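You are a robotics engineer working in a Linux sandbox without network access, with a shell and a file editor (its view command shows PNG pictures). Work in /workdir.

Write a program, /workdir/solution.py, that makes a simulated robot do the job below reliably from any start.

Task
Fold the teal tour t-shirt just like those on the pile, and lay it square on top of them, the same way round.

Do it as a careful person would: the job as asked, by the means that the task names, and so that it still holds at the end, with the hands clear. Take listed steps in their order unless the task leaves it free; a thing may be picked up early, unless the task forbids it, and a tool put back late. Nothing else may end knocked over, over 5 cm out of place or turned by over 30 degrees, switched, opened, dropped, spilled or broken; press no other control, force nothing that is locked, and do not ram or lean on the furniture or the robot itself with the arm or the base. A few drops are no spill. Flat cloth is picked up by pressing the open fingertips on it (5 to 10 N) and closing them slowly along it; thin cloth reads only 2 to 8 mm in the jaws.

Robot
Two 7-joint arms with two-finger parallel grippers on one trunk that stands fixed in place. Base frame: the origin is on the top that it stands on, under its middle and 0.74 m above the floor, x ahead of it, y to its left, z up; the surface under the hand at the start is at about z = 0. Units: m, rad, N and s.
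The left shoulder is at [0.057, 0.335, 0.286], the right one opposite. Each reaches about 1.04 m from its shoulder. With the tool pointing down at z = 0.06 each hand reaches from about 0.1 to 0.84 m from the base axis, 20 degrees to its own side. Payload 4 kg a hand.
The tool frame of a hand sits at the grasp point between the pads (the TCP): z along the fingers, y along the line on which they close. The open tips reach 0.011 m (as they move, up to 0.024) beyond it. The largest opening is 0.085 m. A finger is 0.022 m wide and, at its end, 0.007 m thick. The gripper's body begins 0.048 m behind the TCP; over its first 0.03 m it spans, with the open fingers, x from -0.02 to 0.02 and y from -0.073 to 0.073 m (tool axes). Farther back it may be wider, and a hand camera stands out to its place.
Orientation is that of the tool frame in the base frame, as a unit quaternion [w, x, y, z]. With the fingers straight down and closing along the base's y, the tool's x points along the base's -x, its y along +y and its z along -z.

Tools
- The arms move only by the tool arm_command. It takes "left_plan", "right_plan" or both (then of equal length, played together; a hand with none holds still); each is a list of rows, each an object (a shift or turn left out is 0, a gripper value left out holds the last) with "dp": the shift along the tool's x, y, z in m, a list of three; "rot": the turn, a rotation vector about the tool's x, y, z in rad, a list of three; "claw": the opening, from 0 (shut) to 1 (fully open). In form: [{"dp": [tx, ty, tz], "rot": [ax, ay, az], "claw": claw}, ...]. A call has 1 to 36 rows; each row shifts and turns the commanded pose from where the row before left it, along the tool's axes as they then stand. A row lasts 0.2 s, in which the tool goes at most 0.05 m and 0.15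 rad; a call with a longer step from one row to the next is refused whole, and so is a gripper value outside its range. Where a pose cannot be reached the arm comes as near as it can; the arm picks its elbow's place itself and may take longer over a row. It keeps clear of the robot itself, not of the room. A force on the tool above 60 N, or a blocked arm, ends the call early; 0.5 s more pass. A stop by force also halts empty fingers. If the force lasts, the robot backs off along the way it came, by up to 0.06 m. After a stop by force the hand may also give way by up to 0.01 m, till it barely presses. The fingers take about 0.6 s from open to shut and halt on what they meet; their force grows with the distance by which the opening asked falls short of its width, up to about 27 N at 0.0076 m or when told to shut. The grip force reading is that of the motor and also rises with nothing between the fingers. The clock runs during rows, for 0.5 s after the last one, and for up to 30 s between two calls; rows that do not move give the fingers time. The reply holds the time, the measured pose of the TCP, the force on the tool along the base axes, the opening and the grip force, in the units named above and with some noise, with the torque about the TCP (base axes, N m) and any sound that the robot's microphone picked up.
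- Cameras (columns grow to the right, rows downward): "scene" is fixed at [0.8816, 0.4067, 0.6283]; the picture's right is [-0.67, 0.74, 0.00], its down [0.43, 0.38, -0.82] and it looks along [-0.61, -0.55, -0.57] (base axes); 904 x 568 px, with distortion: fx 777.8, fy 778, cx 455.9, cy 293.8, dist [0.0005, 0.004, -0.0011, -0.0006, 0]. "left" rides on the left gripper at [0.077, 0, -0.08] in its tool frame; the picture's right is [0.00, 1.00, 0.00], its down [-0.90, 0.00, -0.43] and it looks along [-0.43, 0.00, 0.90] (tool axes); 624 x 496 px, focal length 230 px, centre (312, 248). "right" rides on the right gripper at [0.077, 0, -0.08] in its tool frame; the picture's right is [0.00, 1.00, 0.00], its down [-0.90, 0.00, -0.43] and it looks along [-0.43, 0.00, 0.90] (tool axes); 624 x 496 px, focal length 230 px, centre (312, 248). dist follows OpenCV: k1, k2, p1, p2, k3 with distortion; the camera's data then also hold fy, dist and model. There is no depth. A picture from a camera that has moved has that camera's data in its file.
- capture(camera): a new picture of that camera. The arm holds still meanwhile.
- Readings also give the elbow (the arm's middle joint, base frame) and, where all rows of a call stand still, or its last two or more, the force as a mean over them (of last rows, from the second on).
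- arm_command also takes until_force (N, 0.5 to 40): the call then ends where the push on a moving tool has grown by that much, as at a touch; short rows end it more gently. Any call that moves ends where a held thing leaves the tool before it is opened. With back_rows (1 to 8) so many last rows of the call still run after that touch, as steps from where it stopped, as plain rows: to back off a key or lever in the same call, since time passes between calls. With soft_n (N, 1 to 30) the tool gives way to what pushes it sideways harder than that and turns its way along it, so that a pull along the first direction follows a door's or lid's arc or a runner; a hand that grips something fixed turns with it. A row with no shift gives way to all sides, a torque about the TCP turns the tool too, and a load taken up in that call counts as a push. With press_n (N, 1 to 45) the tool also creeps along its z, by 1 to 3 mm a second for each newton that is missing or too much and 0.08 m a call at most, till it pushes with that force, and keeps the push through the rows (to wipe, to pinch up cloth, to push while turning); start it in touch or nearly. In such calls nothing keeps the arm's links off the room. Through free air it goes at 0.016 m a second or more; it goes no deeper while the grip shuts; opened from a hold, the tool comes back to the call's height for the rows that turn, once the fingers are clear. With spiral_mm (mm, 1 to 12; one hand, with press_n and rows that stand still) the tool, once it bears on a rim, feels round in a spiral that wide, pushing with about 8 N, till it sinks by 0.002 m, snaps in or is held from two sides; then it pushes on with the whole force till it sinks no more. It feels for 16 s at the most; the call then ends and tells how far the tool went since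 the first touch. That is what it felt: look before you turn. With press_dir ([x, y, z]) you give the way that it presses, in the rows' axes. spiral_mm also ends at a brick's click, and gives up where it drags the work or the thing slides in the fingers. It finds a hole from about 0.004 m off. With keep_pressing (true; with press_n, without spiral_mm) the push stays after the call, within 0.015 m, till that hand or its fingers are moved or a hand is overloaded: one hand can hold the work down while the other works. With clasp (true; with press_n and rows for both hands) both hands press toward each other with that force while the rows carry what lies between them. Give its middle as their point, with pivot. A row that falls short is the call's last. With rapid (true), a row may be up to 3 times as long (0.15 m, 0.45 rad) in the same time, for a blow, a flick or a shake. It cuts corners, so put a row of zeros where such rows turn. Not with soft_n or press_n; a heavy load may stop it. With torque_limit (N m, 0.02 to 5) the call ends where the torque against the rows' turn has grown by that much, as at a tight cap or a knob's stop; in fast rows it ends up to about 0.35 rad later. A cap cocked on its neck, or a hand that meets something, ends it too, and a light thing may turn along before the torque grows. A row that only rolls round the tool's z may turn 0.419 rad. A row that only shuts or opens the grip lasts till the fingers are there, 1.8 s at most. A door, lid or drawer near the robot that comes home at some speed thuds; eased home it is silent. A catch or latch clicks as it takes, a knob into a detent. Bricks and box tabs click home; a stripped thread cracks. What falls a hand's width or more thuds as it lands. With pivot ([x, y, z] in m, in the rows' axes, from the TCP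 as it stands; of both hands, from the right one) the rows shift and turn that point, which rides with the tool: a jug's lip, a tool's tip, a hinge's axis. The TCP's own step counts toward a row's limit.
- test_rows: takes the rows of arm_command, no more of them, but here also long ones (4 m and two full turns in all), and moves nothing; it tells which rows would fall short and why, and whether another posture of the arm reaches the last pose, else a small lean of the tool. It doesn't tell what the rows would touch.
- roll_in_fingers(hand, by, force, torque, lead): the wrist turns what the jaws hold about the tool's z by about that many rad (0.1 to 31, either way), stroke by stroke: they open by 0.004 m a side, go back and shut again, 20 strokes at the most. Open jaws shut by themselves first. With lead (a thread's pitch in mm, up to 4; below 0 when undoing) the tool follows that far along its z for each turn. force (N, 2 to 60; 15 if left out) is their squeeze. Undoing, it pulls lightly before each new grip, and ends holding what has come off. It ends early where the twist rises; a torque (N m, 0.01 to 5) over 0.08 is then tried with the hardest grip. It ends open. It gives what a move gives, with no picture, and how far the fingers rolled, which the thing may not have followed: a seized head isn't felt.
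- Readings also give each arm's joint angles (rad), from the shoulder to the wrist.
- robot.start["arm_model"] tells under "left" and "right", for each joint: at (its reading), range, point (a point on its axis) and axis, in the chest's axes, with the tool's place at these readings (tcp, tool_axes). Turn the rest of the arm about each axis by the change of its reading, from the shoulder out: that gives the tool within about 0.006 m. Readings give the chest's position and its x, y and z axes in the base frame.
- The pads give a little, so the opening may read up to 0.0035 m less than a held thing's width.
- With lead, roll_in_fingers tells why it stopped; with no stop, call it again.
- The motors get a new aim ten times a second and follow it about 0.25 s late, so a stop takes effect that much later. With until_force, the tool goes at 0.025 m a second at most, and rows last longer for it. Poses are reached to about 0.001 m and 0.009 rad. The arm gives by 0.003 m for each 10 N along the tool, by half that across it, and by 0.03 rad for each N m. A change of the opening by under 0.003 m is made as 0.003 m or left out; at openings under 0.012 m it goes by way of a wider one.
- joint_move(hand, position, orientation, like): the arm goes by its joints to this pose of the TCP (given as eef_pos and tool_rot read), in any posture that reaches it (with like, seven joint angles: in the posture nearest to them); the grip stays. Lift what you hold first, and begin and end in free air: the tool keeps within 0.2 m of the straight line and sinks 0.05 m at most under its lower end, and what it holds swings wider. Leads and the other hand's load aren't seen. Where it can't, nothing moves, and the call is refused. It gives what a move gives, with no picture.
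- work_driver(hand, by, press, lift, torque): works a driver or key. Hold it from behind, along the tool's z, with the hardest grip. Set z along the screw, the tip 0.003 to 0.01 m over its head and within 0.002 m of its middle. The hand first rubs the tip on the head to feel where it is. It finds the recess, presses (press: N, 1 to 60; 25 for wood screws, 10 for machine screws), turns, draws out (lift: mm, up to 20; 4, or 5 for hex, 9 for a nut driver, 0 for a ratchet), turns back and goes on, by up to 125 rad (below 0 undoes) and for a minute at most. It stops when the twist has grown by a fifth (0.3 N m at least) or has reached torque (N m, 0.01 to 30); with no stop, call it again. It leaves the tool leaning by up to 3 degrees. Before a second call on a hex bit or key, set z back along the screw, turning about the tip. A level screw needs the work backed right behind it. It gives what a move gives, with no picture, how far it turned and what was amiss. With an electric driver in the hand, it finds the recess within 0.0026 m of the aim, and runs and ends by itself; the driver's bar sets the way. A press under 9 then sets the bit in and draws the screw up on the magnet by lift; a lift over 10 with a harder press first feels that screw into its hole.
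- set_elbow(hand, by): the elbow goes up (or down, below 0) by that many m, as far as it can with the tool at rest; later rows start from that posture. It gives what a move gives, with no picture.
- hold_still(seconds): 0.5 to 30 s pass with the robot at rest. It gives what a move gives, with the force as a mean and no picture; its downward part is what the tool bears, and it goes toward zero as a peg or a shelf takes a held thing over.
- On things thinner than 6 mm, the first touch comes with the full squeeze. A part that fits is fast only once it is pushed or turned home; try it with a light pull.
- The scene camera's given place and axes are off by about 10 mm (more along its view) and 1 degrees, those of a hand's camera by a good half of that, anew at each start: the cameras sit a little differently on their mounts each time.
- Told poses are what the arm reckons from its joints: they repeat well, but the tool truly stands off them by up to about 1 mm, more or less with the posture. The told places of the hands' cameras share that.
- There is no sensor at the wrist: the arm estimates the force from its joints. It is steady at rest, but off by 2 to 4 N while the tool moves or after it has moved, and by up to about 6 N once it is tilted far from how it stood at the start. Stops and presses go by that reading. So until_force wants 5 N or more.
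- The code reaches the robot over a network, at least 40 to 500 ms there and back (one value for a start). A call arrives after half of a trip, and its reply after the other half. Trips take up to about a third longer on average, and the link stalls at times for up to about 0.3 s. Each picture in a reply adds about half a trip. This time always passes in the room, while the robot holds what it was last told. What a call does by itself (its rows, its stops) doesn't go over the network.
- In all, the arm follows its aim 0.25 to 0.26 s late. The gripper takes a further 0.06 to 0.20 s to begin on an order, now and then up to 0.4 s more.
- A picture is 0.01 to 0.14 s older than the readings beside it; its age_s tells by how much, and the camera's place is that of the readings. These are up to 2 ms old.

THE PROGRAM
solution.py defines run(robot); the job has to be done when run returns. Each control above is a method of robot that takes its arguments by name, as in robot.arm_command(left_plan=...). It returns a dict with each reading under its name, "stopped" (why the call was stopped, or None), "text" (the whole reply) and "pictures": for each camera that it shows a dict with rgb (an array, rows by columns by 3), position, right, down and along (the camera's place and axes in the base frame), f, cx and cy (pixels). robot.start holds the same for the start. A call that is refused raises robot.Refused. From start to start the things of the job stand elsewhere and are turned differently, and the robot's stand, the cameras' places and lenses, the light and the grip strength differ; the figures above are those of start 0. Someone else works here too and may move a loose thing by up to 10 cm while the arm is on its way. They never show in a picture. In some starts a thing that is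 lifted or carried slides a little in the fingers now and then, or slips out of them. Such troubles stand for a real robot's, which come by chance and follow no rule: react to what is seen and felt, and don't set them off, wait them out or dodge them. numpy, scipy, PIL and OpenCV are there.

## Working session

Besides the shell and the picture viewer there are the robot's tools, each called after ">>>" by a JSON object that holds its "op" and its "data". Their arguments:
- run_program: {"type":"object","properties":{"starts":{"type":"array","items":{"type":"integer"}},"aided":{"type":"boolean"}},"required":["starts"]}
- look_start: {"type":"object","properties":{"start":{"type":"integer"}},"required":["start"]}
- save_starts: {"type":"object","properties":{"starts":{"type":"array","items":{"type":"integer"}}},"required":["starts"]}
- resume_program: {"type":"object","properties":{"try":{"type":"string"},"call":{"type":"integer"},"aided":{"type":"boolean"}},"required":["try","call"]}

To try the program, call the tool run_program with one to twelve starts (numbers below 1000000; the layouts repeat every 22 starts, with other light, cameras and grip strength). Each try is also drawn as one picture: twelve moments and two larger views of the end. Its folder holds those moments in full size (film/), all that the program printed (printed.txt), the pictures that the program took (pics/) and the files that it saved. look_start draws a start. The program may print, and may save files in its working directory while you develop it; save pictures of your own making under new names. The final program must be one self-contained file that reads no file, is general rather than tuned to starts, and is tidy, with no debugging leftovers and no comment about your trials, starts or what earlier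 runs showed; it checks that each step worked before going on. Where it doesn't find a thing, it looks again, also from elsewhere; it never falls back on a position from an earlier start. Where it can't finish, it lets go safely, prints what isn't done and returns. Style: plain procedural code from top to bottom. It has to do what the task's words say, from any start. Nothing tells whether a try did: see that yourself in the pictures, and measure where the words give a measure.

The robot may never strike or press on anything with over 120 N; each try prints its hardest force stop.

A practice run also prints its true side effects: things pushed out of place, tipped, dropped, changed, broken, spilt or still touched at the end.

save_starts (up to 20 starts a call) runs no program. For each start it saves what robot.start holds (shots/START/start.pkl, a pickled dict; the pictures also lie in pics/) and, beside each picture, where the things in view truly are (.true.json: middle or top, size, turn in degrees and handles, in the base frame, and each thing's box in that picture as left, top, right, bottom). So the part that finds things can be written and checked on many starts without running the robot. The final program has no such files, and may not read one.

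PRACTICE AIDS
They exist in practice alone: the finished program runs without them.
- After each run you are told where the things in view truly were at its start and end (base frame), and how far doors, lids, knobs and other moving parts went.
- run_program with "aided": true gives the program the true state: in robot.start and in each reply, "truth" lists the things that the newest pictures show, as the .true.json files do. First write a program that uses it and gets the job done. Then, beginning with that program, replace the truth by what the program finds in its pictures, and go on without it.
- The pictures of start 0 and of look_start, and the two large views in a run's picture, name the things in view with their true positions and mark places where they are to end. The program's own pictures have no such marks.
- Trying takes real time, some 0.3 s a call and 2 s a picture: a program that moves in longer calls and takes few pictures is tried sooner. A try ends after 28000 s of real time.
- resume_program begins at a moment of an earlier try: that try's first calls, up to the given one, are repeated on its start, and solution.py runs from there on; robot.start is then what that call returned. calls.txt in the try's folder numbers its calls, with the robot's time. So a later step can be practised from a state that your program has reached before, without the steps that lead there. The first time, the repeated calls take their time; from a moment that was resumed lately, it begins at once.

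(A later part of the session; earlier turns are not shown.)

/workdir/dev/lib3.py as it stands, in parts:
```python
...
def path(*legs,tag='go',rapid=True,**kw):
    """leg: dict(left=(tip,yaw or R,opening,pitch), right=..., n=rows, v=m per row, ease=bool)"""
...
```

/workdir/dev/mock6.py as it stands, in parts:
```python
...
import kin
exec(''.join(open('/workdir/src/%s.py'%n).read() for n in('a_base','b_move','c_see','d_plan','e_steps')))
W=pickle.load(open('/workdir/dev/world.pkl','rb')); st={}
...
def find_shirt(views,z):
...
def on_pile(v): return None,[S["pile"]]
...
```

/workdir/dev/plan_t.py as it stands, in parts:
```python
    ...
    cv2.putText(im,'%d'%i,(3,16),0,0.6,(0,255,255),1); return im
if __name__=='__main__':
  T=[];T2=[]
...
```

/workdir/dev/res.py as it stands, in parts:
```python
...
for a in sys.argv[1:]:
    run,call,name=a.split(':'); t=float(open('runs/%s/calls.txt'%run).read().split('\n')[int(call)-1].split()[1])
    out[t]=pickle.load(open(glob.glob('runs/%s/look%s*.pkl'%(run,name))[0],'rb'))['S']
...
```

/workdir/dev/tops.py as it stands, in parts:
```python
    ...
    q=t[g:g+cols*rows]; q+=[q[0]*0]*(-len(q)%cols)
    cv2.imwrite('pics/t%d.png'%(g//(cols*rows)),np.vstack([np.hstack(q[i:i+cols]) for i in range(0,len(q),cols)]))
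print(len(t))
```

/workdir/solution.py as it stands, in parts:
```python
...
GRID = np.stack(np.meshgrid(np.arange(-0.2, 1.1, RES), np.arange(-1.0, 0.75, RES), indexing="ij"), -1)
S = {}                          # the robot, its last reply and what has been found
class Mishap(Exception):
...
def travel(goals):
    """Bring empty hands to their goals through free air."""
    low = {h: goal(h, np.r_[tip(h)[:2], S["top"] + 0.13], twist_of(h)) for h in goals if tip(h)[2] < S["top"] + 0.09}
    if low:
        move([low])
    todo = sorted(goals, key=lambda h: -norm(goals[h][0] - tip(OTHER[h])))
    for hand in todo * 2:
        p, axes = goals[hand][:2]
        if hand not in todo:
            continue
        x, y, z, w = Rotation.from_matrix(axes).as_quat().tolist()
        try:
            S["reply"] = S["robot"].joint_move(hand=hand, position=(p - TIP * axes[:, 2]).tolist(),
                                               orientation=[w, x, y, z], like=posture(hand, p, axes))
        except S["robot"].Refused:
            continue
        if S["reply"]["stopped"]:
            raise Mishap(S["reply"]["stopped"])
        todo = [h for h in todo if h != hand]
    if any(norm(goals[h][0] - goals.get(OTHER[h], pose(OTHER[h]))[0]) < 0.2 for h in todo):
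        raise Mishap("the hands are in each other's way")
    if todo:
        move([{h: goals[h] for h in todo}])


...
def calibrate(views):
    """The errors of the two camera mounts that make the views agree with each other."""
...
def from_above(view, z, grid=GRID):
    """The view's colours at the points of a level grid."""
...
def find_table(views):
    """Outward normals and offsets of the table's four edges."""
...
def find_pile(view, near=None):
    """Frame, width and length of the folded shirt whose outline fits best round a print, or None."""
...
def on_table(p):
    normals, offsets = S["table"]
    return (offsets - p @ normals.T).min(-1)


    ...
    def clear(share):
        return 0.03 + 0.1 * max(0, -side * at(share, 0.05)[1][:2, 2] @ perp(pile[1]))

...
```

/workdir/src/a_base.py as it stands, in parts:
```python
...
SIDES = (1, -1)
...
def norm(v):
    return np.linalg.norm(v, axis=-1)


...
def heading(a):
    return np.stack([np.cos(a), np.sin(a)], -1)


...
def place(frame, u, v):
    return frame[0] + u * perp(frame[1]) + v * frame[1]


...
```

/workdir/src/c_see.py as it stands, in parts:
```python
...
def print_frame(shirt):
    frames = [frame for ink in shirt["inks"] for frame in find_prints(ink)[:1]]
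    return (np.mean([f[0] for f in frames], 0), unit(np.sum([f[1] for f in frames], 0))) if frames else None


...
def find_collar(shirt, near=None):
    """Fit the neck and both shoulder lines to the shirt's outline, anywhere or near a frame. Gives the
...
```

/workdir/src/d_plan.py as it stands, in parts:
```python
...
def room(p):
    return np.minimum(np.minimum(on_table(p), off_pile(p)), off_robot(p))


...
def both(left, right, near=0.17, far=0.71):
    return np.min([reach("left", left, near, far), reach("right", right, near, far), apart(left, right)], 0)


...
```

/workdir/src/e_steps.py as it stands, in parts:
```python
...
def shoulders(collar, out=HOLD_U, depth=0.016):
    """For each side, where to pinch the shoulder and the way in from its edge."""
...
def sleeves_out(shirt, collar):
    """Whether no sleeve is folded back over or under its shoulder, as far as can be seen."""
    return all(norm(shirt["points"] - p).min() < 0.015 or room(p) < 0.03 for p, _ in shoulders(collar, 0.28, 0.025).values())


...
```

>>> {"op": "run_program", "data": {"starts": [400,401,402,403,404,405,406,407,408,409,410,411], "aided": false}}

```text
start 400: the program ran to its end; ended at 961 s after 343 calls; force stops 0; side effects: none; picture: runs/024_start400/film.png
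truly, at the start (base frame, m): teal tour t-shirt middle [0.571, 0.041, 0.041], its own corners (two of the hem, then the upper outer ends) [[0.437, -0.006, 0.002], [0.56, 0.056, 0.001], [0.549, -0.072, 0.003], [0.468, 0.062, 0.001]], the middle of its top edge [0.688, 0.119, 0.009], 13% lying open
truly, at the end (base frame, m): teal tour t-shirt middle [0.785, -0.246, 0.072], its own corners (two of the hem, then the upper outer ends) [[0.724, -0.365, 0.061], [0.68, -0.334, 0.06], [0.795, -0.304, 0.085], [0.789, -0.313, 0.06]], the middle of its top edge [0.691, -0.38, 0.063], 27% lying open
Starting over at 130 s: stopped in row 5 (left hand): the held thing left the tool; the commanded pose is now the measured one
Starting over at 390 s: the fold across is not in its place
Starting over at 616 s: the collar does not lie open, or the fold across is not straight
The shirt lies folded on the pile.

start 401: the program ran to its end; ended at 3049 s after 1059 calls; force stops 0; side effects: w pile was pushed out of place; w pile was pushed out of place; w tee is still touched; picture: runs/024_start401/film.png
truly, at the start (base frame, m): teal tour t-shirt middle [0.402, -0.264, 0.041], its own corners (two of the hem, then the upper outer ends) [[0.271, -0.32, 0.002], [0.39, -0.25, 0.001], [0.387, -0.378, 0.003], [0.298, -0.25, 0.001]], the middle of its top edge [0.513, -0.179, 0.009], 13% lying open; folded tour t-shirt middle [0.613, -0.423, 0.049], turned 143.0 degrees; folded tour t-shirt middle [0.607, -0.429, 0.029], turned 144.0 degrees; folded tour t-shirt middle [0.61, -0.439, 0.009], turned 141.0 degrees
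truly, at the end (base frame, m): teal tour t-shirt middle [0.138, -0.221, 0.022], its own corners (two of the hem, then the upper outer ends) [[0.046, -0.432, 0.058], [0.385, -0.461, 0.02], [0.061, -0.394, 0.027], [0.045, 0.047, 0.001]], the middle of its top edge [0.051, -0.086, 0.002], 35% lying open
Starting over at 341 s: the folded shirt is not smooth
Starting over at 627 s: the collar does not come to lie open
Starting over at 917 s: the collar does not come to lie open
Starting over at 963 s: stopped in row 12 (left hand): the held thing left the tool; the commanded pose is now the measured one
Starting over at 990 s: stopped in row 2 (left hand): the held thing left the tool; the commanded pose is now the measured one
Starting over at 1320 s: the collar does not come to lie open
Starting over at 1362 s: the shirt does not hang down to the table
Starting over at 1579 s: the print does not lie on top
Starting over at 1728 s: the collar does not lie open, or the fold across is not straight
Starting over at 2021 s: the collar does not come to lie open
Starting over at 2041 s: stopped in row 2 (right hand): the held thing left the tool; the commanded pose is now the measured one
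Starting over at 2322 s: the collar does not lie open, or the fold across is not straight
Starting over at 2542 s: the collar does not lie open, or the fold across is not straight
Starting over at 2863 s: the collar does not come to lie open
The shirt is not folded neatly on the pile: stopped in row 3 (right hand): the held thing left the tool; the commanded pose is now the measured one

start 402: the program ran to its end; ended at 821 s after 254 calls; force stops 0; side effects: none; picture: runs/024_start402/film.png
truly, at the start (base frame, m): teal tour t-shirt middle [0.442, -0.002, 0.041], its own corners (two of the hem, then the upper outer ends) [[0.304, 0.035, 0.002], [0.441, 0.016, 0.001], [0.359, -0.083, 0.003], [0.369, 0.074, 0.001]], the middle of its top edge [0.582, -0.004, 0.009], 13% lying open; folded tour t-shirt middle [0.453, -0.36, 0.049], turned 91.0 degrees; folded tour t-shirt middle [0.444, -0.357, 0.029], turned 92.0 degrees; folded tour t-shirt middle [0.437, -0.36, 0.009], turned 90.0 degrees
truly, at the end (base frame, m): teal tour t-shirt middle [0.473, -0.359, 0.07], its own corners (two of the hem, then the upper outer ends) [[0.37, -0.379, 0.062], [0.34, -0.319, 0.069], [0.405, -0.374, 0.068], [0.427, -0.339, 0.06]], the middle of its top edge [0.28, -0.365, 0.06], 31% lying open
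Starting over at 370 s: the collar does not come to lie open
The shirt lies folded on the pile.

start 403: the program ran to its end; ended at 559 s after 184 calls; force stops 0; side effects: none; picture: runs/024_start403/film.png
truly, at the start (base frame, m): teal tour t-shirt middle [0.511, -0.109, 0.041], its own corners (two of the hem, then the upper outer ends) [[0.402, -0.201, 0.002], [0.496, -0.099, 0.001], [0.531, -0.223, 0.003], [0.408, -0.126, 0.001]], the middle of its top edge [0.594, 0.005, 0.009], 13% lying open; folded tour t-shirt middle [0.687, -0.375, 0.049], turned 118.0 degrees
truly, at the end (base frame, m): teal tour t-shirt middle [0.709, -0.37, 0.072], its own corners (two of the hem, then the upper outer ends) [[0.644, -0.488, 0.065], [0.597, -0.399, 0.073], [0.688, -0.433, 0.078], [0.657, -0.386, 0.06]], the middle of its top edge [0.544, -0.458, 0.061], 30% lying open
The shirt lies folded on the pile.

start 404: the program ran to its end; ended at 2979 s after 992 calls; force stops 0; side effects: none; picture: runs/024_start404/film.png
truly, at the start (base frame, m): teal tour t-shirt middle [0.291, 0.044, 0.041], its own corners (two of the hem, then the upper outer ends) [[0.151, 0.017, 0.002], [0.282, 0.06, 0.001], [0.252, -0.065, 0.003], [0.192, 0.08, 0.001]], the middle of its top edge [0.418, 0.103, 0.009], 13% lying open; folded tour t-shirt middle [0.576, -0.244, 0.049], turned 144.0 degrees; folded tour t-shirt middle [0.569, -0.249, 0.029], turned 145.0 degrees; folded tour t-shirt middle [0.573, -0.26, 0.009], turned 142.0 degrees
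truly, at the end (base frame, m): teal tour t-shirt middle [0.629, -0.239, 0.07], its own corners (two of the hem, then the upper outer ends) [[0.602, -0.383, 0.06], [0.507, -0.327, 0.066], [0.655, -0.32, 0.073], [0.605, -0.285, 0.06]], the middle of its top edge [0.526, -0.385, 0.061], 29% lying open
Starting over at 137 s: stopped in row 4 (left hand): the held thing left the tool; the commanded pose is now the measured one
Starting over at 267 s: the print does not lie on top
Starting over at 577 s: the collar does not come to lie open
Starting over at 642 s: the shirt does not hang down to the table
Starting over at 690 s: the shirt does not hang down to the table
Starting over at 987 s: the collar does not come to lie open
Starting over at 1024 s: the fingers caught too little cloth
Starting over at 1328 s: the print does not lie on top
Starting over at 1559 s: cloth sticks out of the folded shirt
Starting over at 1882 s: the collar does not come to lie open
Starting over at 1905 s: stopped in row 3 (right hand): the held thing left the tool; the commanded pose is now the measured one
Starting over at 2067 s: stopped in row 17 (left hand): the held thing left the tool; the commanded pose is now the measured one
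Starting over at 2365 s: the collar does not come to lie open
Starting over at 2681 s: the fold across is not in its place
The shirt lies folded on the pile.

start 405: the program ran to its end; ended at 2127 s after 693 calls; force stops 0; side effects: none; picture: runs/024_start405/film.png
truly, at the start (base frame, m): teal tour t-shirt middle [0.387, 0.092, 0.041], its own corners (two of the hem, then the upper outer ends) [[0.246, 0.107, 0.002], [0.384, 0.11, 0.001], [0.319, -0.001, 0.003], [0.303, 0.155, 0.001]], the middle of its top edge [0.526, 0.112, 0.009], 13% lying open; folded tour t-shirt middle [0.371, -0.255, 0.049], turned 85.0 degrees; folded tour t-shirt middle [0.362, -0.244, 0.029], turned 86.0 degrees; folded tour t-shirt middle [0.356, -0.247, 0.009], turned 83.0 degrees
truly, at the end (base frame, m): teal tour t-shirt middle [0.417, -0.262, 0.071], its own corners (two of the hem, then the upper outer ends) [[0.28, -0.325, 0.06], [0.31, -0.258, 0.062], [0.345, -0.319, 0.064], [0.397, -0.301, 0.07]], the middle of its top edge [0.234, -0.243, 0.06], 29% lying open
Starting over at 137 s: stopped in row 4 (right hand): the held thing left the tool; the commanded pose is now the measured one
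Starting over at 466 s: the shirt does not lie square on the pile, with its collar in the middle
Starting over at 683 s: stopped in row 4 (right hand): the held thing left the tool; the commanded pose is now the measured one
Starting over at 715 s: stopped in row 2 (right hand): the held thing left the tool; the commanded pose is now the measured one
Starting over at 939 s: stopped in row 4 (left hand): the held thing left the tool; the commanded pose is now the measured one
Starting over at 1174 s: the fingers caught too little cloth
Starting over at 1478 s: the collar does not lie open, or the fold across is not straight
Starting over at 1774 s: cloth sticks out of the folded shirt
Starting over at 1854 s: the shirt does not hang down to the table
The shirt lies folded on the pile.

start 406: the program ran to its end; ended at 351 s after 116 calls; force stops 0; side effects: none; picture: runs/024_start406/film.png
truly, at the start (base frame, m): teal tour t-shirt middle [0.474, 0.032, 0.041], its own corners (two of the hem, then the upper outer ends) [[0.37, -0.066, 0.002], [0.458, 0.041, 0.001], [0.5, -0.081, 0.003], [0.372, 0.009, 0.001]], the middle of its top edge [0.55, 0.15, 0.009], 13% lying open; folded tour t-shirt middle [0.616, -0.246, 0.049], turned 131.0 degrees; folded tour t-shirt middle [0.602, -0.247, 0.029], turned 132.0 degrees; folded tour t-shirt middle [0.601, -0.253, 0.009], turned 130.0 degrees
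truly, at the end (base frame, m): teal tour t-shirt middle [0.632, -0.236, 0.07], its own corners (two of the hem, then the upper outer ends) [[0.573, -0.378, 0.06], [0.523, -0.308, 0.06], [0.603, -0.319, 0.074], [0.606, -0.253, 0.06]], the middle of its top edge [0.493, -0.347, 0.063], 29% lying open
The shirt lies folded on the pile.

start 407: the program ran to its end; ended at 3218 s after 1123 calls; force stops 4, the hardest at 67 N; side effects: w pile was pushed out of place; w pile was pushed out of place; picture: runs/024_start407/film.png
truly, at the start (base frame, m): teal tour t-shirt middle [0.366, 0.321, 0.041], its own corners (two of the hem, then the upper outer ends) [[0.249, 0.24, 0.002], [0.352, 0.333, 0.001], [0.374, 0.206, 0.003], [0.261, 0.315, 0.001]], the middle of its top edge [0.459, 0.427, 0.009], 13% lying open; folded tour t-shirt middle [0.622, 0.028, 0.049], turned 122.0 degrees; folded tour t-shirt middle [0.61, 0.03, 0.029], turned 124.0 degrees; folded tour t-shirt middle [0.611, 0.02, 0.009], turned 121.0 degrees
truly, at the end (base frame, m): teal tour t-shirt middle [0.296, 0.064, 0.026], its own corners (two of the hem, then the upper outer ends) [[0.321, 0.137, 0.025], [0.434, -0.024, 0.065], [0.374, 0.016, 0.001], [0.287, 0.305, 0.015]], the middle of its top edge [0.333, 0.099, 0.007], 23% lying open
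Starting over at 353 s: the collar does not come to lie open
Starting over at 369 s: stopped in row 3 (right hand): the held thing left the tool; the commanded pose is now the measured one
Starting over at 715 s: the fold across is not in its place
Starting over at 1015 s: the collar does not come to lie open
Starting over at 1326 s: the collar does not come to lie open
Starting over at 1449 s: the cloth slipped out of the fingers
Starting over at 1524 s: stopped in row 2 (left hand): the held thing left the tool; the commanded pose is now the measured one
Starting over at 1560 s: the cloth slipped out of the fingers
Starting over at 1641 s: the cloth slipped out of the fingers
Starting over at 1670 s: stopped in row 3 (left hand): the held thing left the tool; the commanded pose is now the measured one
Starting over at 1751 s: the cloth slipped out of the fingers
Starting over at 1777 s: stopped in row 16 (left hand): the force on the tool passed its limit at 60 N (the readings are from after the stop); the commanded pose is now the measured one
Starting over at 1802 s: stopped in row 16 (left hand): the force on the tool passed its limit at 60 N (the readings are from after the stop); the commanded pose is now the measured one
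Starting over at 1834 s: the cloth slipped out of the fingers
Starting over at 1865 s: the fingers caught too little cloth
Starting over at 1888 s: stopped in row 11 (left hand): the force on the tool passed its limit at 60 N (the readings are from after the stop); the commanded pose is now the measured one
Starting over at 2015 s: stopped in row 9 (right hand): the force on the tool passed its limit at 67 N (the readings are from after the stop); the commanded pose is now the measured one
Starting over at 2279 s: the collar does not come to lie open
Starting over at 2486 s: the collar does not lie open, or the fold across is not straight
Starting over at 2640 s: the collar does not lie open, or the fold across is not straight
Starting over at 2952 s: the collar does not come to lie open
The shirt is not folded neatly on the pile: stopped in row 10 (right hand): the held thing left the tool; the commanded pose is now the measured one

start 408: the program ran to its end; ended at 1919 s after 612 calls; force stops 0; side effects: none; picture: runs/024_start408/film.png
truly, at the start (base frame, m): teal tour t-shirt middle [0.425, 0.015, 0.041], its own corners (two of the hem, then the upper outer ends) [[0.312, 0.103, 0.002], [0.432, 0.033, 0.001], [0.318, -0.028, 0.003], [0.387, 0.113, 0.001]], the middle of its top edge [0.554, -0.041, 0.009], 13% lying open; folded tour t-shirt middle [0.437, -0.31, 0.049], turned 84.0 degrees; folded tour t-shirt middle [0.427, -0.298, 0.029], turned 85.0 degrees; folded tour t-shirt middle [0.422, -0.301, 0.009], turned 82.0 degrees
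truly, at the end (base frame, m): teal tour t-shirt middle [0.468, -0.319, 0.071], its own corners (two of the hem, then the upper outer ends) [[0.36, -0.33, 0.06], [0.33, -0.246, 0.07], [0.387, -0.349, 0.073], [0.44, -0.323, 0.06]], the middle of its top edge [0.285, -0.297, 0.062], 30% lying open
Starting over at 364 s: the collar does not come to lie open
Starting over at 583 s: the shirt does not match the pile in size and edges
Starting over at 841 s: stopped in row 11 (left hand): the held thing left the tool; the commanded pose is now the measured one
Starting over at 1060 s: cloth sticks out of the folded shirt
Starting over at 1377 s: the collar does not come to lie open
Starting over at 1688 s: the collar does not come to lie open
The shirt lies folded on the pile.

start 409: the program ran to its end; ended at 2600 s after 991 calls; force stops 0; side effects: none; picture: runs/024_start409/film.png
truly, at the start (base frame, m): teal tour t-shirt middle [0.347, 0.022, 0.041], its own corners (two of the hem, then the upper outer ends) [[0.223, -0.048, 0.002], [0.334, 0.035, 0.001], [0.345, -0.093, 0.003], [0.242, 0.025, 0.001]], the middle of its top edge [0.448, 0.119, 0.009], 13% lying open; folded tour t-shirt middle [0.66, -0.256, 0.049], turned 136.0 degrees; folded tour t-shirt middle [0.651, -0.261, 0.029], turned 137.0 degrees; folded tour t-shirt middle [0.649, -0.267, 0.009], turned 135.0 degrees
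truly, at the end (base frame, m): teal tour t-shirt middle [0.455, -0.281, 0.022], its own corners (two of the hem, then the upper outer ends) [[0.268, -0.375, 0.006], [0.44, -0.688, 0.002], [0.178, -0.256, 0.004], [0.65, -0.018, 0.003]], the middle of its top edge [0.475, -0.043, 0.002], 53% lying open
Starting over at 420 s: the shirt does not match the pile in size and edges
Starting over at 579 s: the cloth slipped out of the fingers
Starting over at 773 s: stopped in row 2 (right hand): the held thing left the tool; the commanded pose is now the measured one
Starting over at 1057 s: the collar does not come to lie open
Starting over at 1472 s: the folded shirt is not smooth
Starting over at 1788 s: the collar does not come to lie open
Starting over at 1931 s: the fingers caught too little cloth
Starting over at 1967 s: the fingers caught too little cloth
Starting over at 2008 s: the fingers caught too little cloth
Starting over at 2048 s: the fingers caught too little cloth
Starting over at 2088 s: the fingers caught too little cloth
Starting over at 2127 s: the fingers caught too little cloth
Starting over at 2166 s: the fingers caught too little cloth
Starting over at 2203 s: the fingers caught too little cloth
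Starting over at 2241 s: the fingers caught too little cloth
Starting over at 2282 s: the fingers caught too little cloth
Starting over at 2322 s: the fingers caught too little cloth
Starting over at 2362 s: the fingers caught too little cloth
Starting over at 2400 s: the fingers caught too little cloth
Starting over at 2438 s: the fingers caught too little cloth
Starting over at 2477 s: the fingers caught too little cloth
Starting over at 2516 s: the fingers caught too little cloth
Starting over at 2554 s: the fingers caught too little cloth
Starting over at 2594 s: the fingers caught too little cloth
The shirt is not folded neatly on the pile: the fingers caught too little cloth

start 410: the program ran to its end; ended at 3085 s after 1090 calls; force stops 0; side effects: none; picture: runs/024_start410/film.png
truly, at the start (base frame, m): teal tour t-shirt middle [0.288, -0.004, 0.041], its own corners (two of the hem, then the upper outer ends) [[0.146, -0.022, 0.002], [0.28, 0.012, 0.001], [0.242, -0.11, 0.003], [0.191, 0.038, 0.001]], the middle of its top edge [0.418, 0.047, 0.009], 13% lying open; folded tour t-shirt middle [0.482, -0.259, 0.049], turned 133.0 degrees; folded tour t-shirt middle [0.469, -0.262, 0.029], turned 134.0 degrees; folded tour t-shirt middle [0.468, -0.268, 0.009], turned 132.0 degrees
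truly, at the end (base frame, m): teal tour t-shirt middle [0.22, 0.03, 0.008], its own corners (two of the hem, then the upper outer ends) [[0.339, 0.244, -0.045], [0.353, -0.162, 0.001], [0.228, -0.144, 0.031], [0.154, 0.278, 0.005]], the middle of its top edge [0.349, 0.051, 0.006], 45% lying open
Starting over at 333 s: the collar does not come to lie open
Starting over at 524 s: stopped in row 3 (left hand): the held thing left the tool; the commanded pose is now the measured one
Starting over at 793 s: the collar does not come to lie open
Starting over at 1072 s: the collar does not come to lie open
Starting over at 1185 s: the cloth slipped out of the fingers
Starting over at 1473 s: the shirt does not match the pile in size and edges
Starting over at 1762 s: the collar does not come to lie open
Starting over at 2069 s: the collar does not come to lie open
Starting over at 2371 s: the collar does not come to lie open
Starting over at 2692 s: the collar does not come to lie open
Starting over at 2750 s: the shirt does not hang down to the table
Starting over at 2790 s: stopped in row 5 (left hand): the arm was blocked; the commanded pose is now the measured one
Starting over at 2792 s: stopped in row 1 (left hand): the arm was blocked; the commanded pose is now the measured one
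The shirt is not folded neatly on the pile: the collar does not lie open, or the fold across is not straight

start 411: the program ran to its end; ended at 3188 s after 1056 calls; force stops 0; side effects: none; picture: runs/024_start411/film.png
truly, at the start (base frame, m): teal tour t-shirt middle [0.519, -0.311, 0.041], its own corners (two of the hem, then the upper outer ends) [[0.395, -0.382, 0.002], [0.505, -0.299, 0.001], [0.518, -0.427, 0.003], [0.414, -0.309, 0.001]], the middle of its top edge [0.62, -0.214, 0.009], 13% lying open; folded tour t-shirt middle [0.638, -0.581, 0.049], turned 143.0 degrees; folded tour t-shirt middle [0.632, -0.587, 0.029], turned 144.0 degrees; folded tour t-shirt middle [0.635, -0.597, 0.009], turned 141.0 degrees
truly, at the end (base frame, m): teal tour t-shirt middle [0.385, -0.141, -0.005], its own corners (two of the hem, then the upper outer ends) [[0.607, -0.149, -0.075], [0.359, -0.384, 0.002], [0.154, -0.338, 0.009], [0.539, -0.031, -0.151]], the middle of its top edge [0.49, -0.259, 0.006], 43% lying open
Starting over at 380 s: the collar does not come to lie open
Starting over at 704 s: the collar does not come to lie open
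Starting over at 1032 s: the folded shirt is not smooth
Starting over at 1372 s: the collar does not lie open, or the fold across is not straight
Starting over at 1645 s: the folded shirt is not smooth
Starting over at 1950 s: the collar does not come to lie open
Starting over at 2165 s: the print does not lie on top
Starting over at 2376 s: the fold across is not in its place
Starting over at 2396 s: stopped in row 16 (left hand): the held thing left the tool; the commanded pose is now the measured one
Starting over at 2439 s: stopped in row 16 (left hand): the held thing left the tool; the commanded pose is now the measured one
Starting over at 2647 s: the shirt does not hang down to the table
Starting over at 2929 s: the print does not lie on top
The shirt is not folded neatly on the pile: the collar does not lie open, or the fold across is not straight
```

```bash
cd /workdir; mkdir -p old/r024; cp src/*.py solution.py old/r024/; cat > dev/rb.py <<'EOF'
# rebuild looks from a tidy run's pictures
import sys,glob,json,re,os,pickle
exec(''.join(open('/workdir/src/%s.py'%n).read() for n in('a_base','b_move','c_see','d_plan','e_steps')))
def load(d):
    tm={int(l.split()[0]):float(l.split()[1]) for l in open(d+'/calls.txt')}; V=[]
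    for f in sorted(glob.glob(d+'/pics/*.png'),key=lambda f:int(os.path.basename(f).split('_')[0])):
        k,h=os.path.basename(f)[:-4].split('_'); k=int(k)
        if k==0: continue
        p={a:np.array(b) for a,b in json.load(open(f[:-4]+'.json')).items()}; p['rgb']=cv2.imread(f)[...,::-1].copy(); V.append((k,tm.get(k,0),(h,p)))
    return V
def setup(d,V):
    S.clear(); S.update(top=0.055); c=d+'/cache.pkl'
    if os.path.exists(c): S.update(pickle.load(open(c,'rb'))); S['inside']=on_table(GRID); return
    views=[v[2] for v in V[:10]]; S['mounts']=calibrate(views); S['table']=find_table(views[-4:]); S['inside']=on_table(GRID)
    S['pile'],S['width'],S['length']=find_pile(V[10][2]); pickle.dump({k:v for k,v in S.items() if k!='inside'},open(c,'wb'))
def looks(V):
    i=11
    while i<len(V):
        if i+1<len(V) and V[i+1][0]==V[i][0]+1 and V[i][2][0]=='left' and V[i+1][2][0]=='right': yield 'look',V[i][1],[V[i][2],V[i+1][2]]; i+=2
        else: yield ('hang' if V[i][2][1]['position'][2]<0.5 else 'pile'),V[i][1],[V[i][2]]; i+=1
if __name__=='__main__':
  for d in sys.argv[1:]:
    V=load(d); setup(d,V); T=[]; st=[(float(m.group(1)),m.group(2)) for m in re.finditer(r'over at (\d+) s: (.*)',open(d+'/printed.txt').read())]
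    g=GRID[60:450:2,140:600:2]
    for kind,t,views in looks(V):
        if kind!='look': continue
        ims=[from_above(v,0.006,g) for v in views]; a=(g[...,1]>np.mean([v[1]['position'][1] for v in views]))[...,None]
        im=np.uint8(np.clip(np.where(a,ims[0],ims[1]),0,255))[::-1,::-1,::-1].copy(); why=[w for s,w in st if 0<=s-t<12]
        cv2.putText(im,'%d'%t,(2,13),0,0.5,(0,255,255),2)
        if why: cv2.putText(im,why[0][4:34],(2,188),0,0.42,(0,0,255),1)
        T.append(im)
    T+=[T[0]*0]*(-len(T)%8); cv2.imwrite('pics/s%s.png'%d.split('start')[1],np.vstack([np.hstack(T[i:i+8]) for i in range(0,len(T),8)]))
EOF
(python dev/rb.py runs/024_start41[01] runs/024_start40[0238] & python dev/rb.py runs/024_start40[145679]; wait)
```

```text
(no output)
```

View /workdir/pics/s411.png

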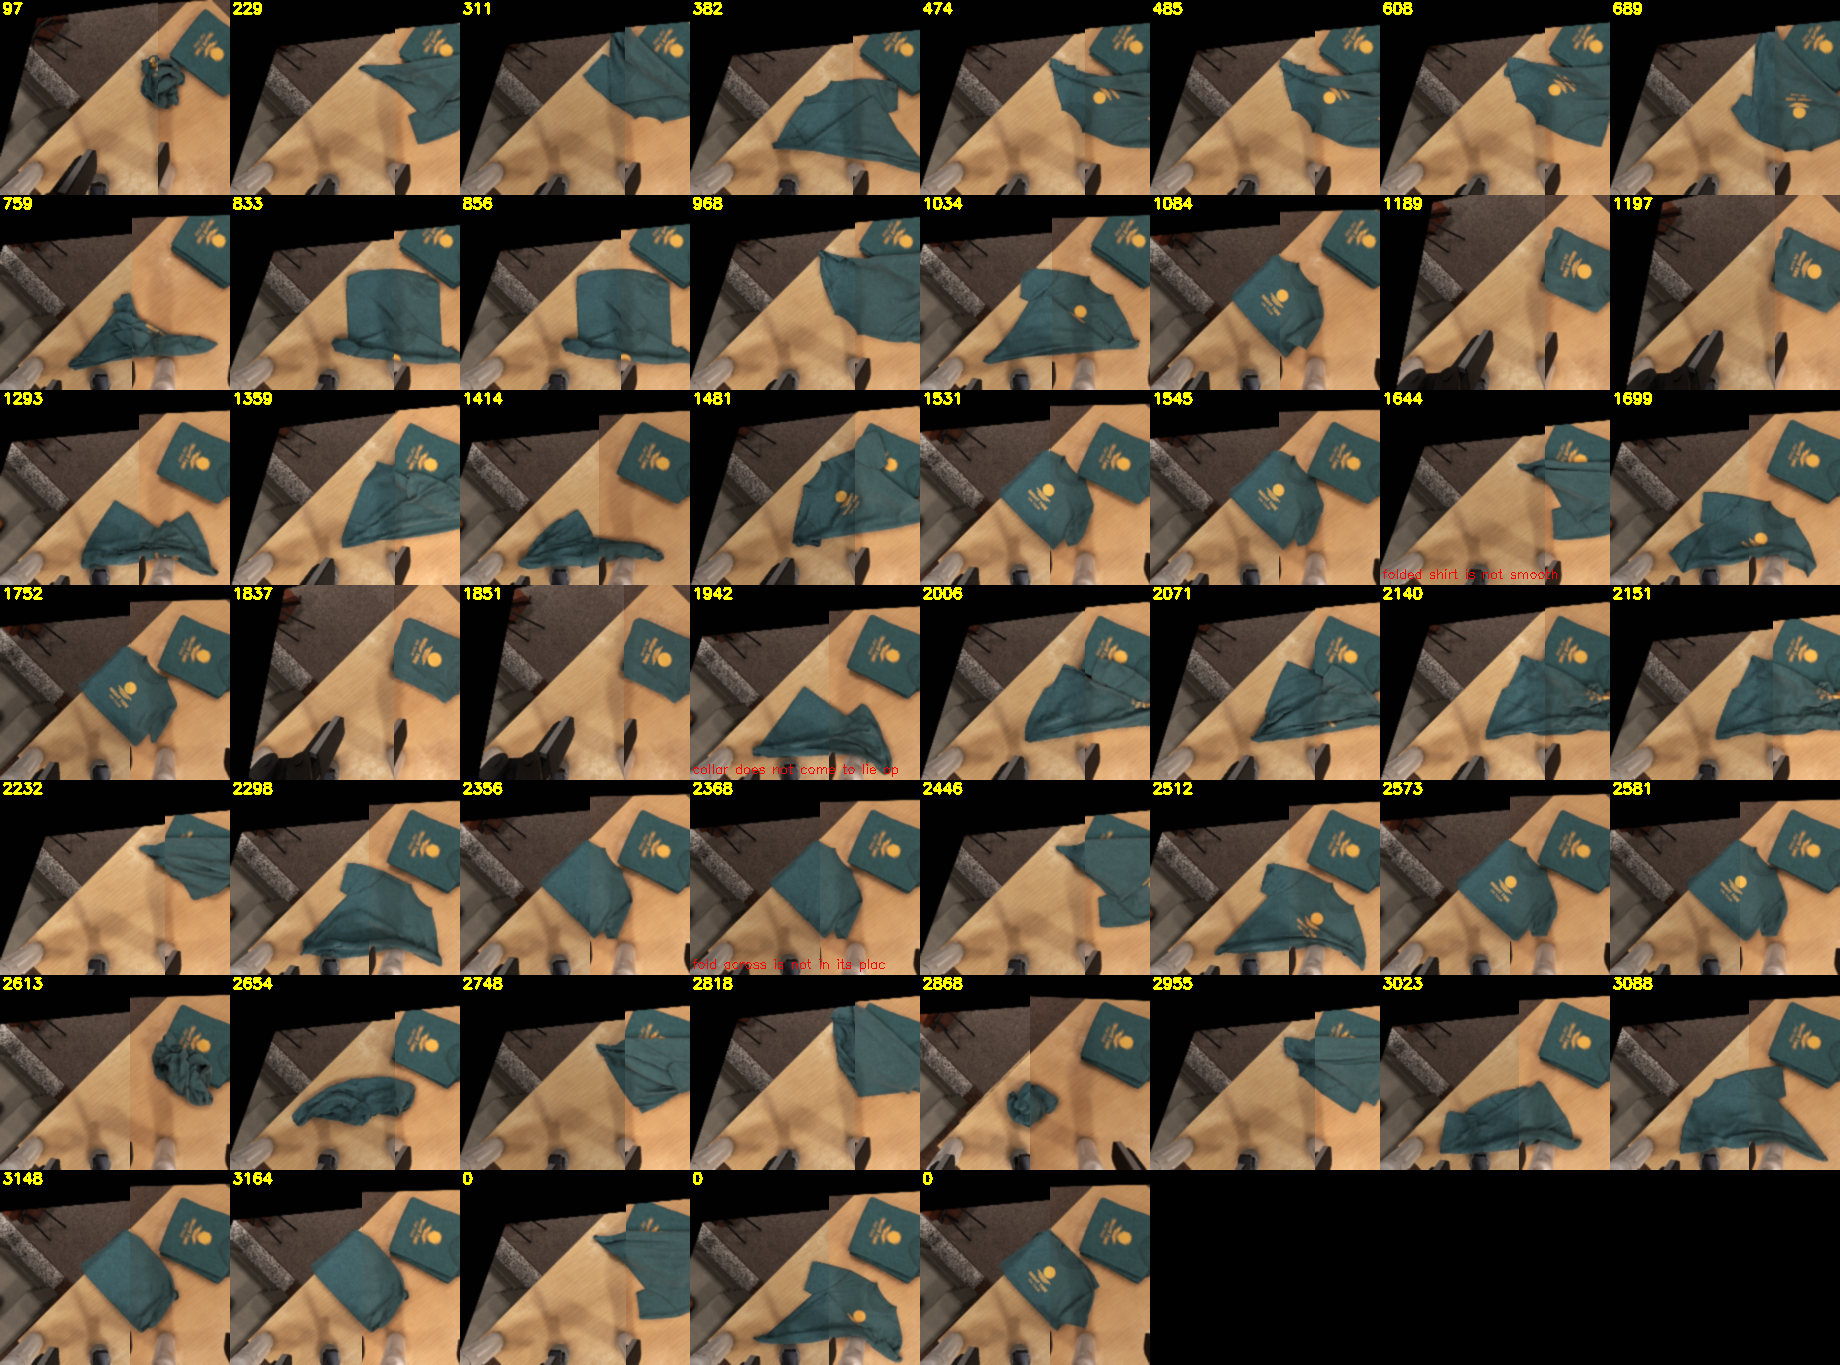

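View /workdir/pics/s401.png

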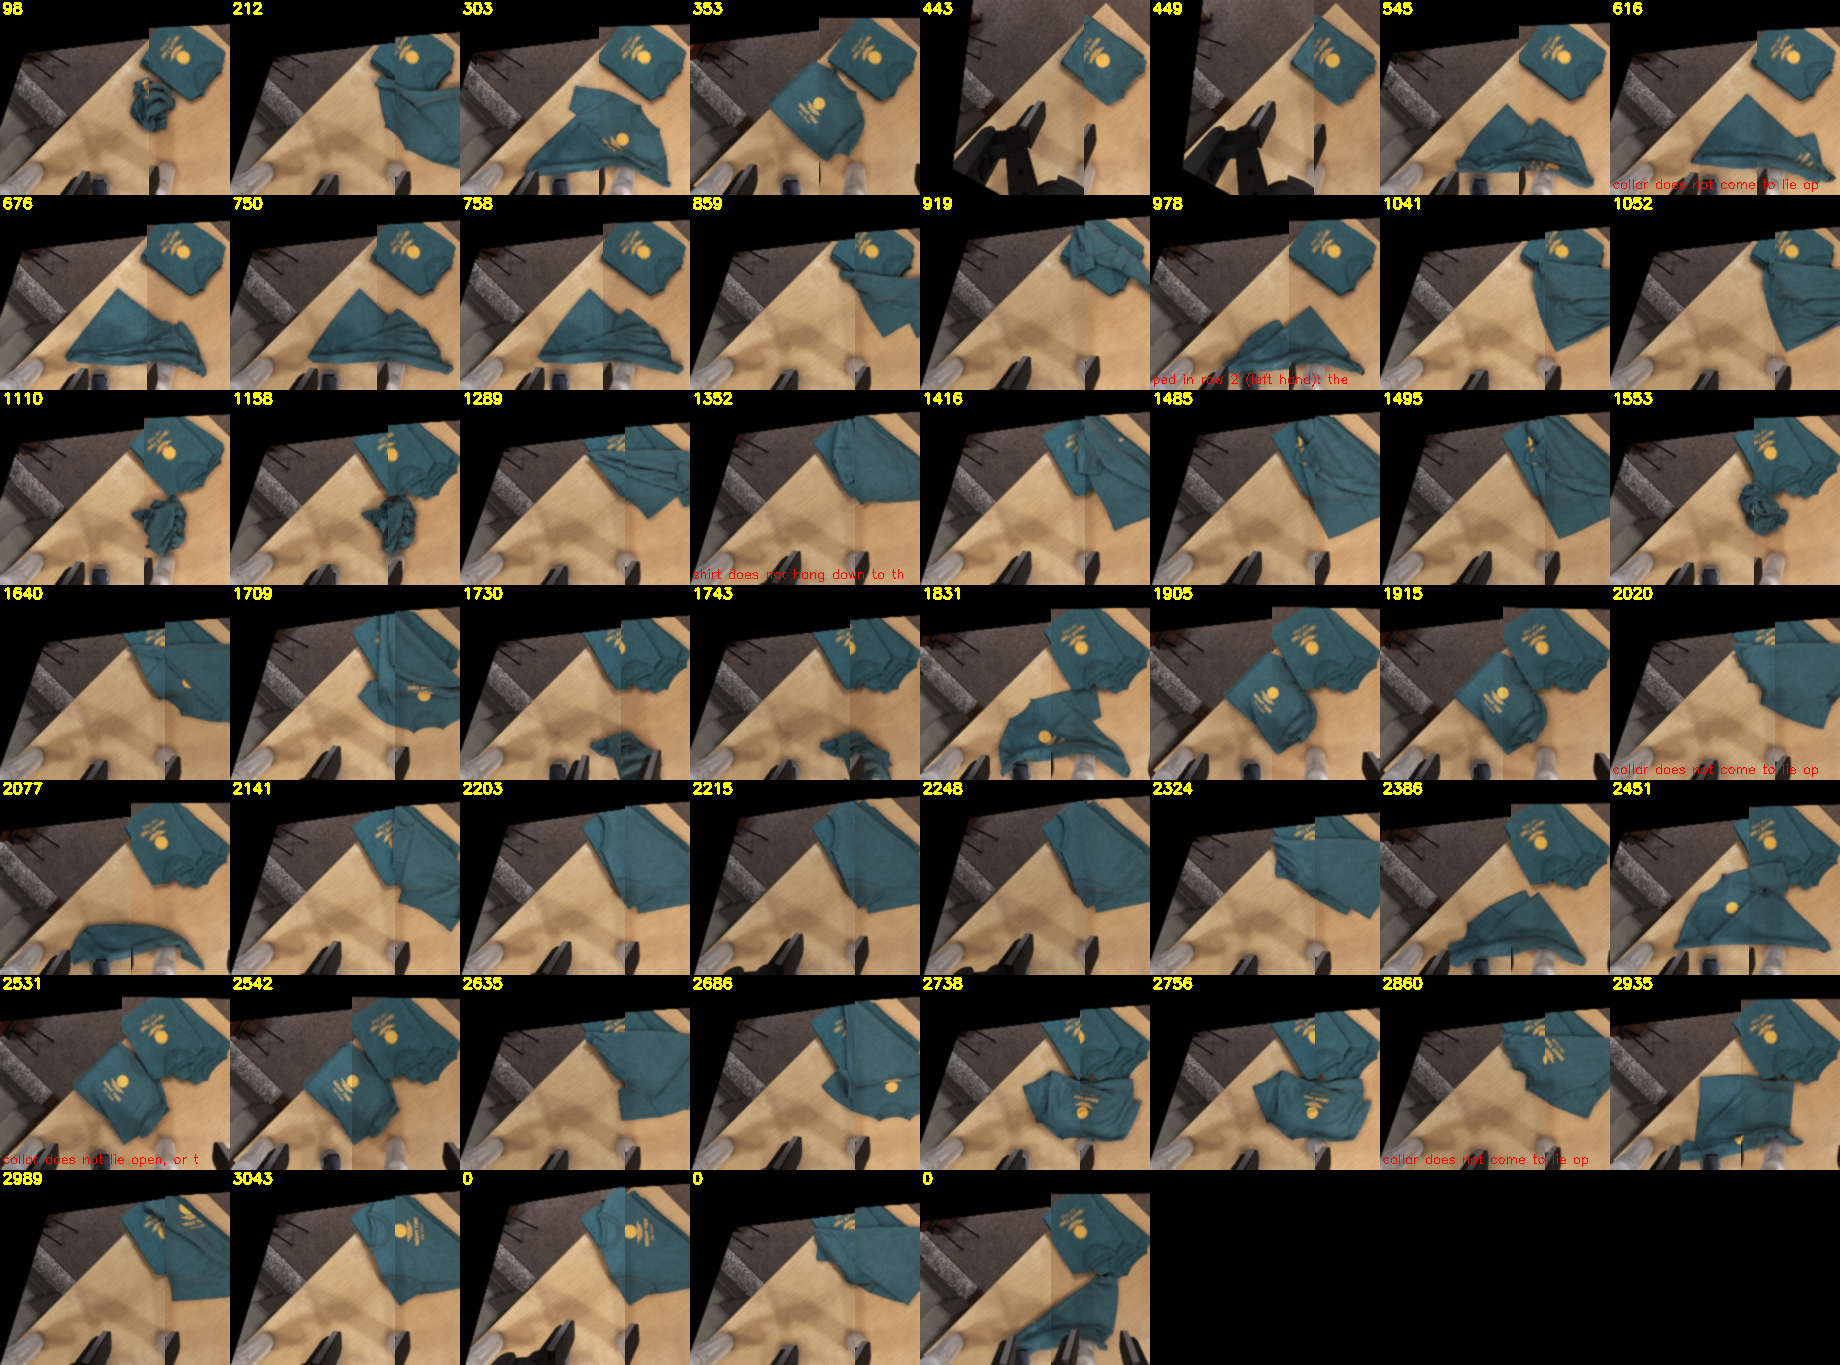

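```bash
cd /workdir; cat > dev/rb2.py <<'EOF'
import sys; sys.argv,ds=sys.argv[:1],sys.argv[1:]; __name__='x'; exec(open('/workdir/dev/rb.py').read())
for d in ds:
    V=load(d); setup(d,V); out=[]; prev=None; S['planned']=S['pile'][0]; L=list(looks(V))
    for n,(kind,t,views) in enumerate(L):
        nxt=L[n+1][0] if n+1<len(L) else None
        if kind=='pile':
            stacked=prev=='look' and n>1 and L[n-2][0]=='pile' or prev=='pile'
            f=find_pile(views[0],S['pile']) or (find_pile(views[0]) if stacked else None)
            mask,pr=on_pile(views[0]); im=from_above(views[0],S['top']); 
            sharp=None
            out.append(dict(kind='pile',t=t,views=views,pile=S['pile'],found=f))
            if f and (nxt!='look' or not stacked): S['pile']=f[0]
        elif kind=='look':
            sh=find_shirt(views,0.012 if prev=='pile' else 0.006); r=dict(kind='half' if prev=='pile' else 'lay' if prev=='hang' else 'again',t=t,views=views,pile=S['pile'],next=nxt)
            if sh:
                r['ink']=[float(k.sum()) for k in sh['inks']]; r['print']=print_frame(sh)
                if r['kind']=='lay': r['mis'],r['c']=find_collar(sh)
                elif r['kind']=='half' and r['print']: r['mis'],r['c']=find_collar(sh,r['print'])
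                r['outline']=sh['outline']; r['points']=sh['points'].astype(np.float32)
            out.append(r)
        else: out.append(dict(kind='hang',t=t,views=views,pile=S['pile']))
        prev=kind
    pickle.dump(out,open(d+'/looks.pkl','wb'))
EOF
(python dev/rb2.py runs/024_start41[01] runs/024_start40[02358] & python dev/rb2.py runs/024_start40[14679]; wait)
cat > dev/rb3.py <<'EOF'
import sys; __name__='x'; exec(open('/workdir/dev/rb.py').read())
T=[]; n=0
for d in sorted(glob.glob('runs/024_*')):
    setup(d,None); L=pickle.load(open(d+'/looks.pkl','rb'))
    for i,r in enumerate(L):
        if r['kind']!='lay': continue
        n+=1
        if r.get('c') is None or r['mis']>0.0045: continue
        S['pile']=r['pile']; c=r['c']; fr=(c[:2],heading(c[2])); sp=shoulders(c); acc=r['next']=='pile'
        v,u=np.meshgrid(np.arange(-0.08,0.5,0.004),np.arange(-0.42,0.42,0.004),indexing='ij'); g=place(fr,u[...,None],v[...,None])
        k=int(np.argmin([norm(w[1]['position'][:2]-place(fr,0,0.1)) for w in r['views']]))
        im=np.uint8(np.clip(from_above(r['views'][k],0.006,g),0,255))[...,::-1].copy()
        cv2.putText(im,'%s %d %s'%(d[-3:],r['t'],'ACC' if acc else ''),(2,11),0,0.45,(0,0,255) if acc else (0,255,255),1)
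        cv2.putText(im,'i%d m%.1f s%.2f v%d'%(max(r['ink']),1e3*r['mis'],min(c[3:5]),sleeves_out(r,c)),(2,128),0,0.42,(255,255,255),1)
        cv2.putText(im,'h%d %d r%d'%(*[1e3*(both(sp[s][0],sp[-s][0],0.14,0.8)+0.015) for s in SIDES],1e3*min(room(p) for p,_ in sp.values())),(2,141),0,0.42,(255,255,255),1); T.append((acc,im))
print(n,len(T),sum(a for a,_ in T))
for a in (0,1):
    U=[im for k,im in T if k==a]; U+=[U[0]*0]*(-len(U)%9); cv2.imwrite('pics/t%d.png'%a,np.vstack([np.hstack(U[i:i+9]) for i in range(0,len(U),9)]))
EOF
python dev/rb3.py
```

```text
241 104 52
```

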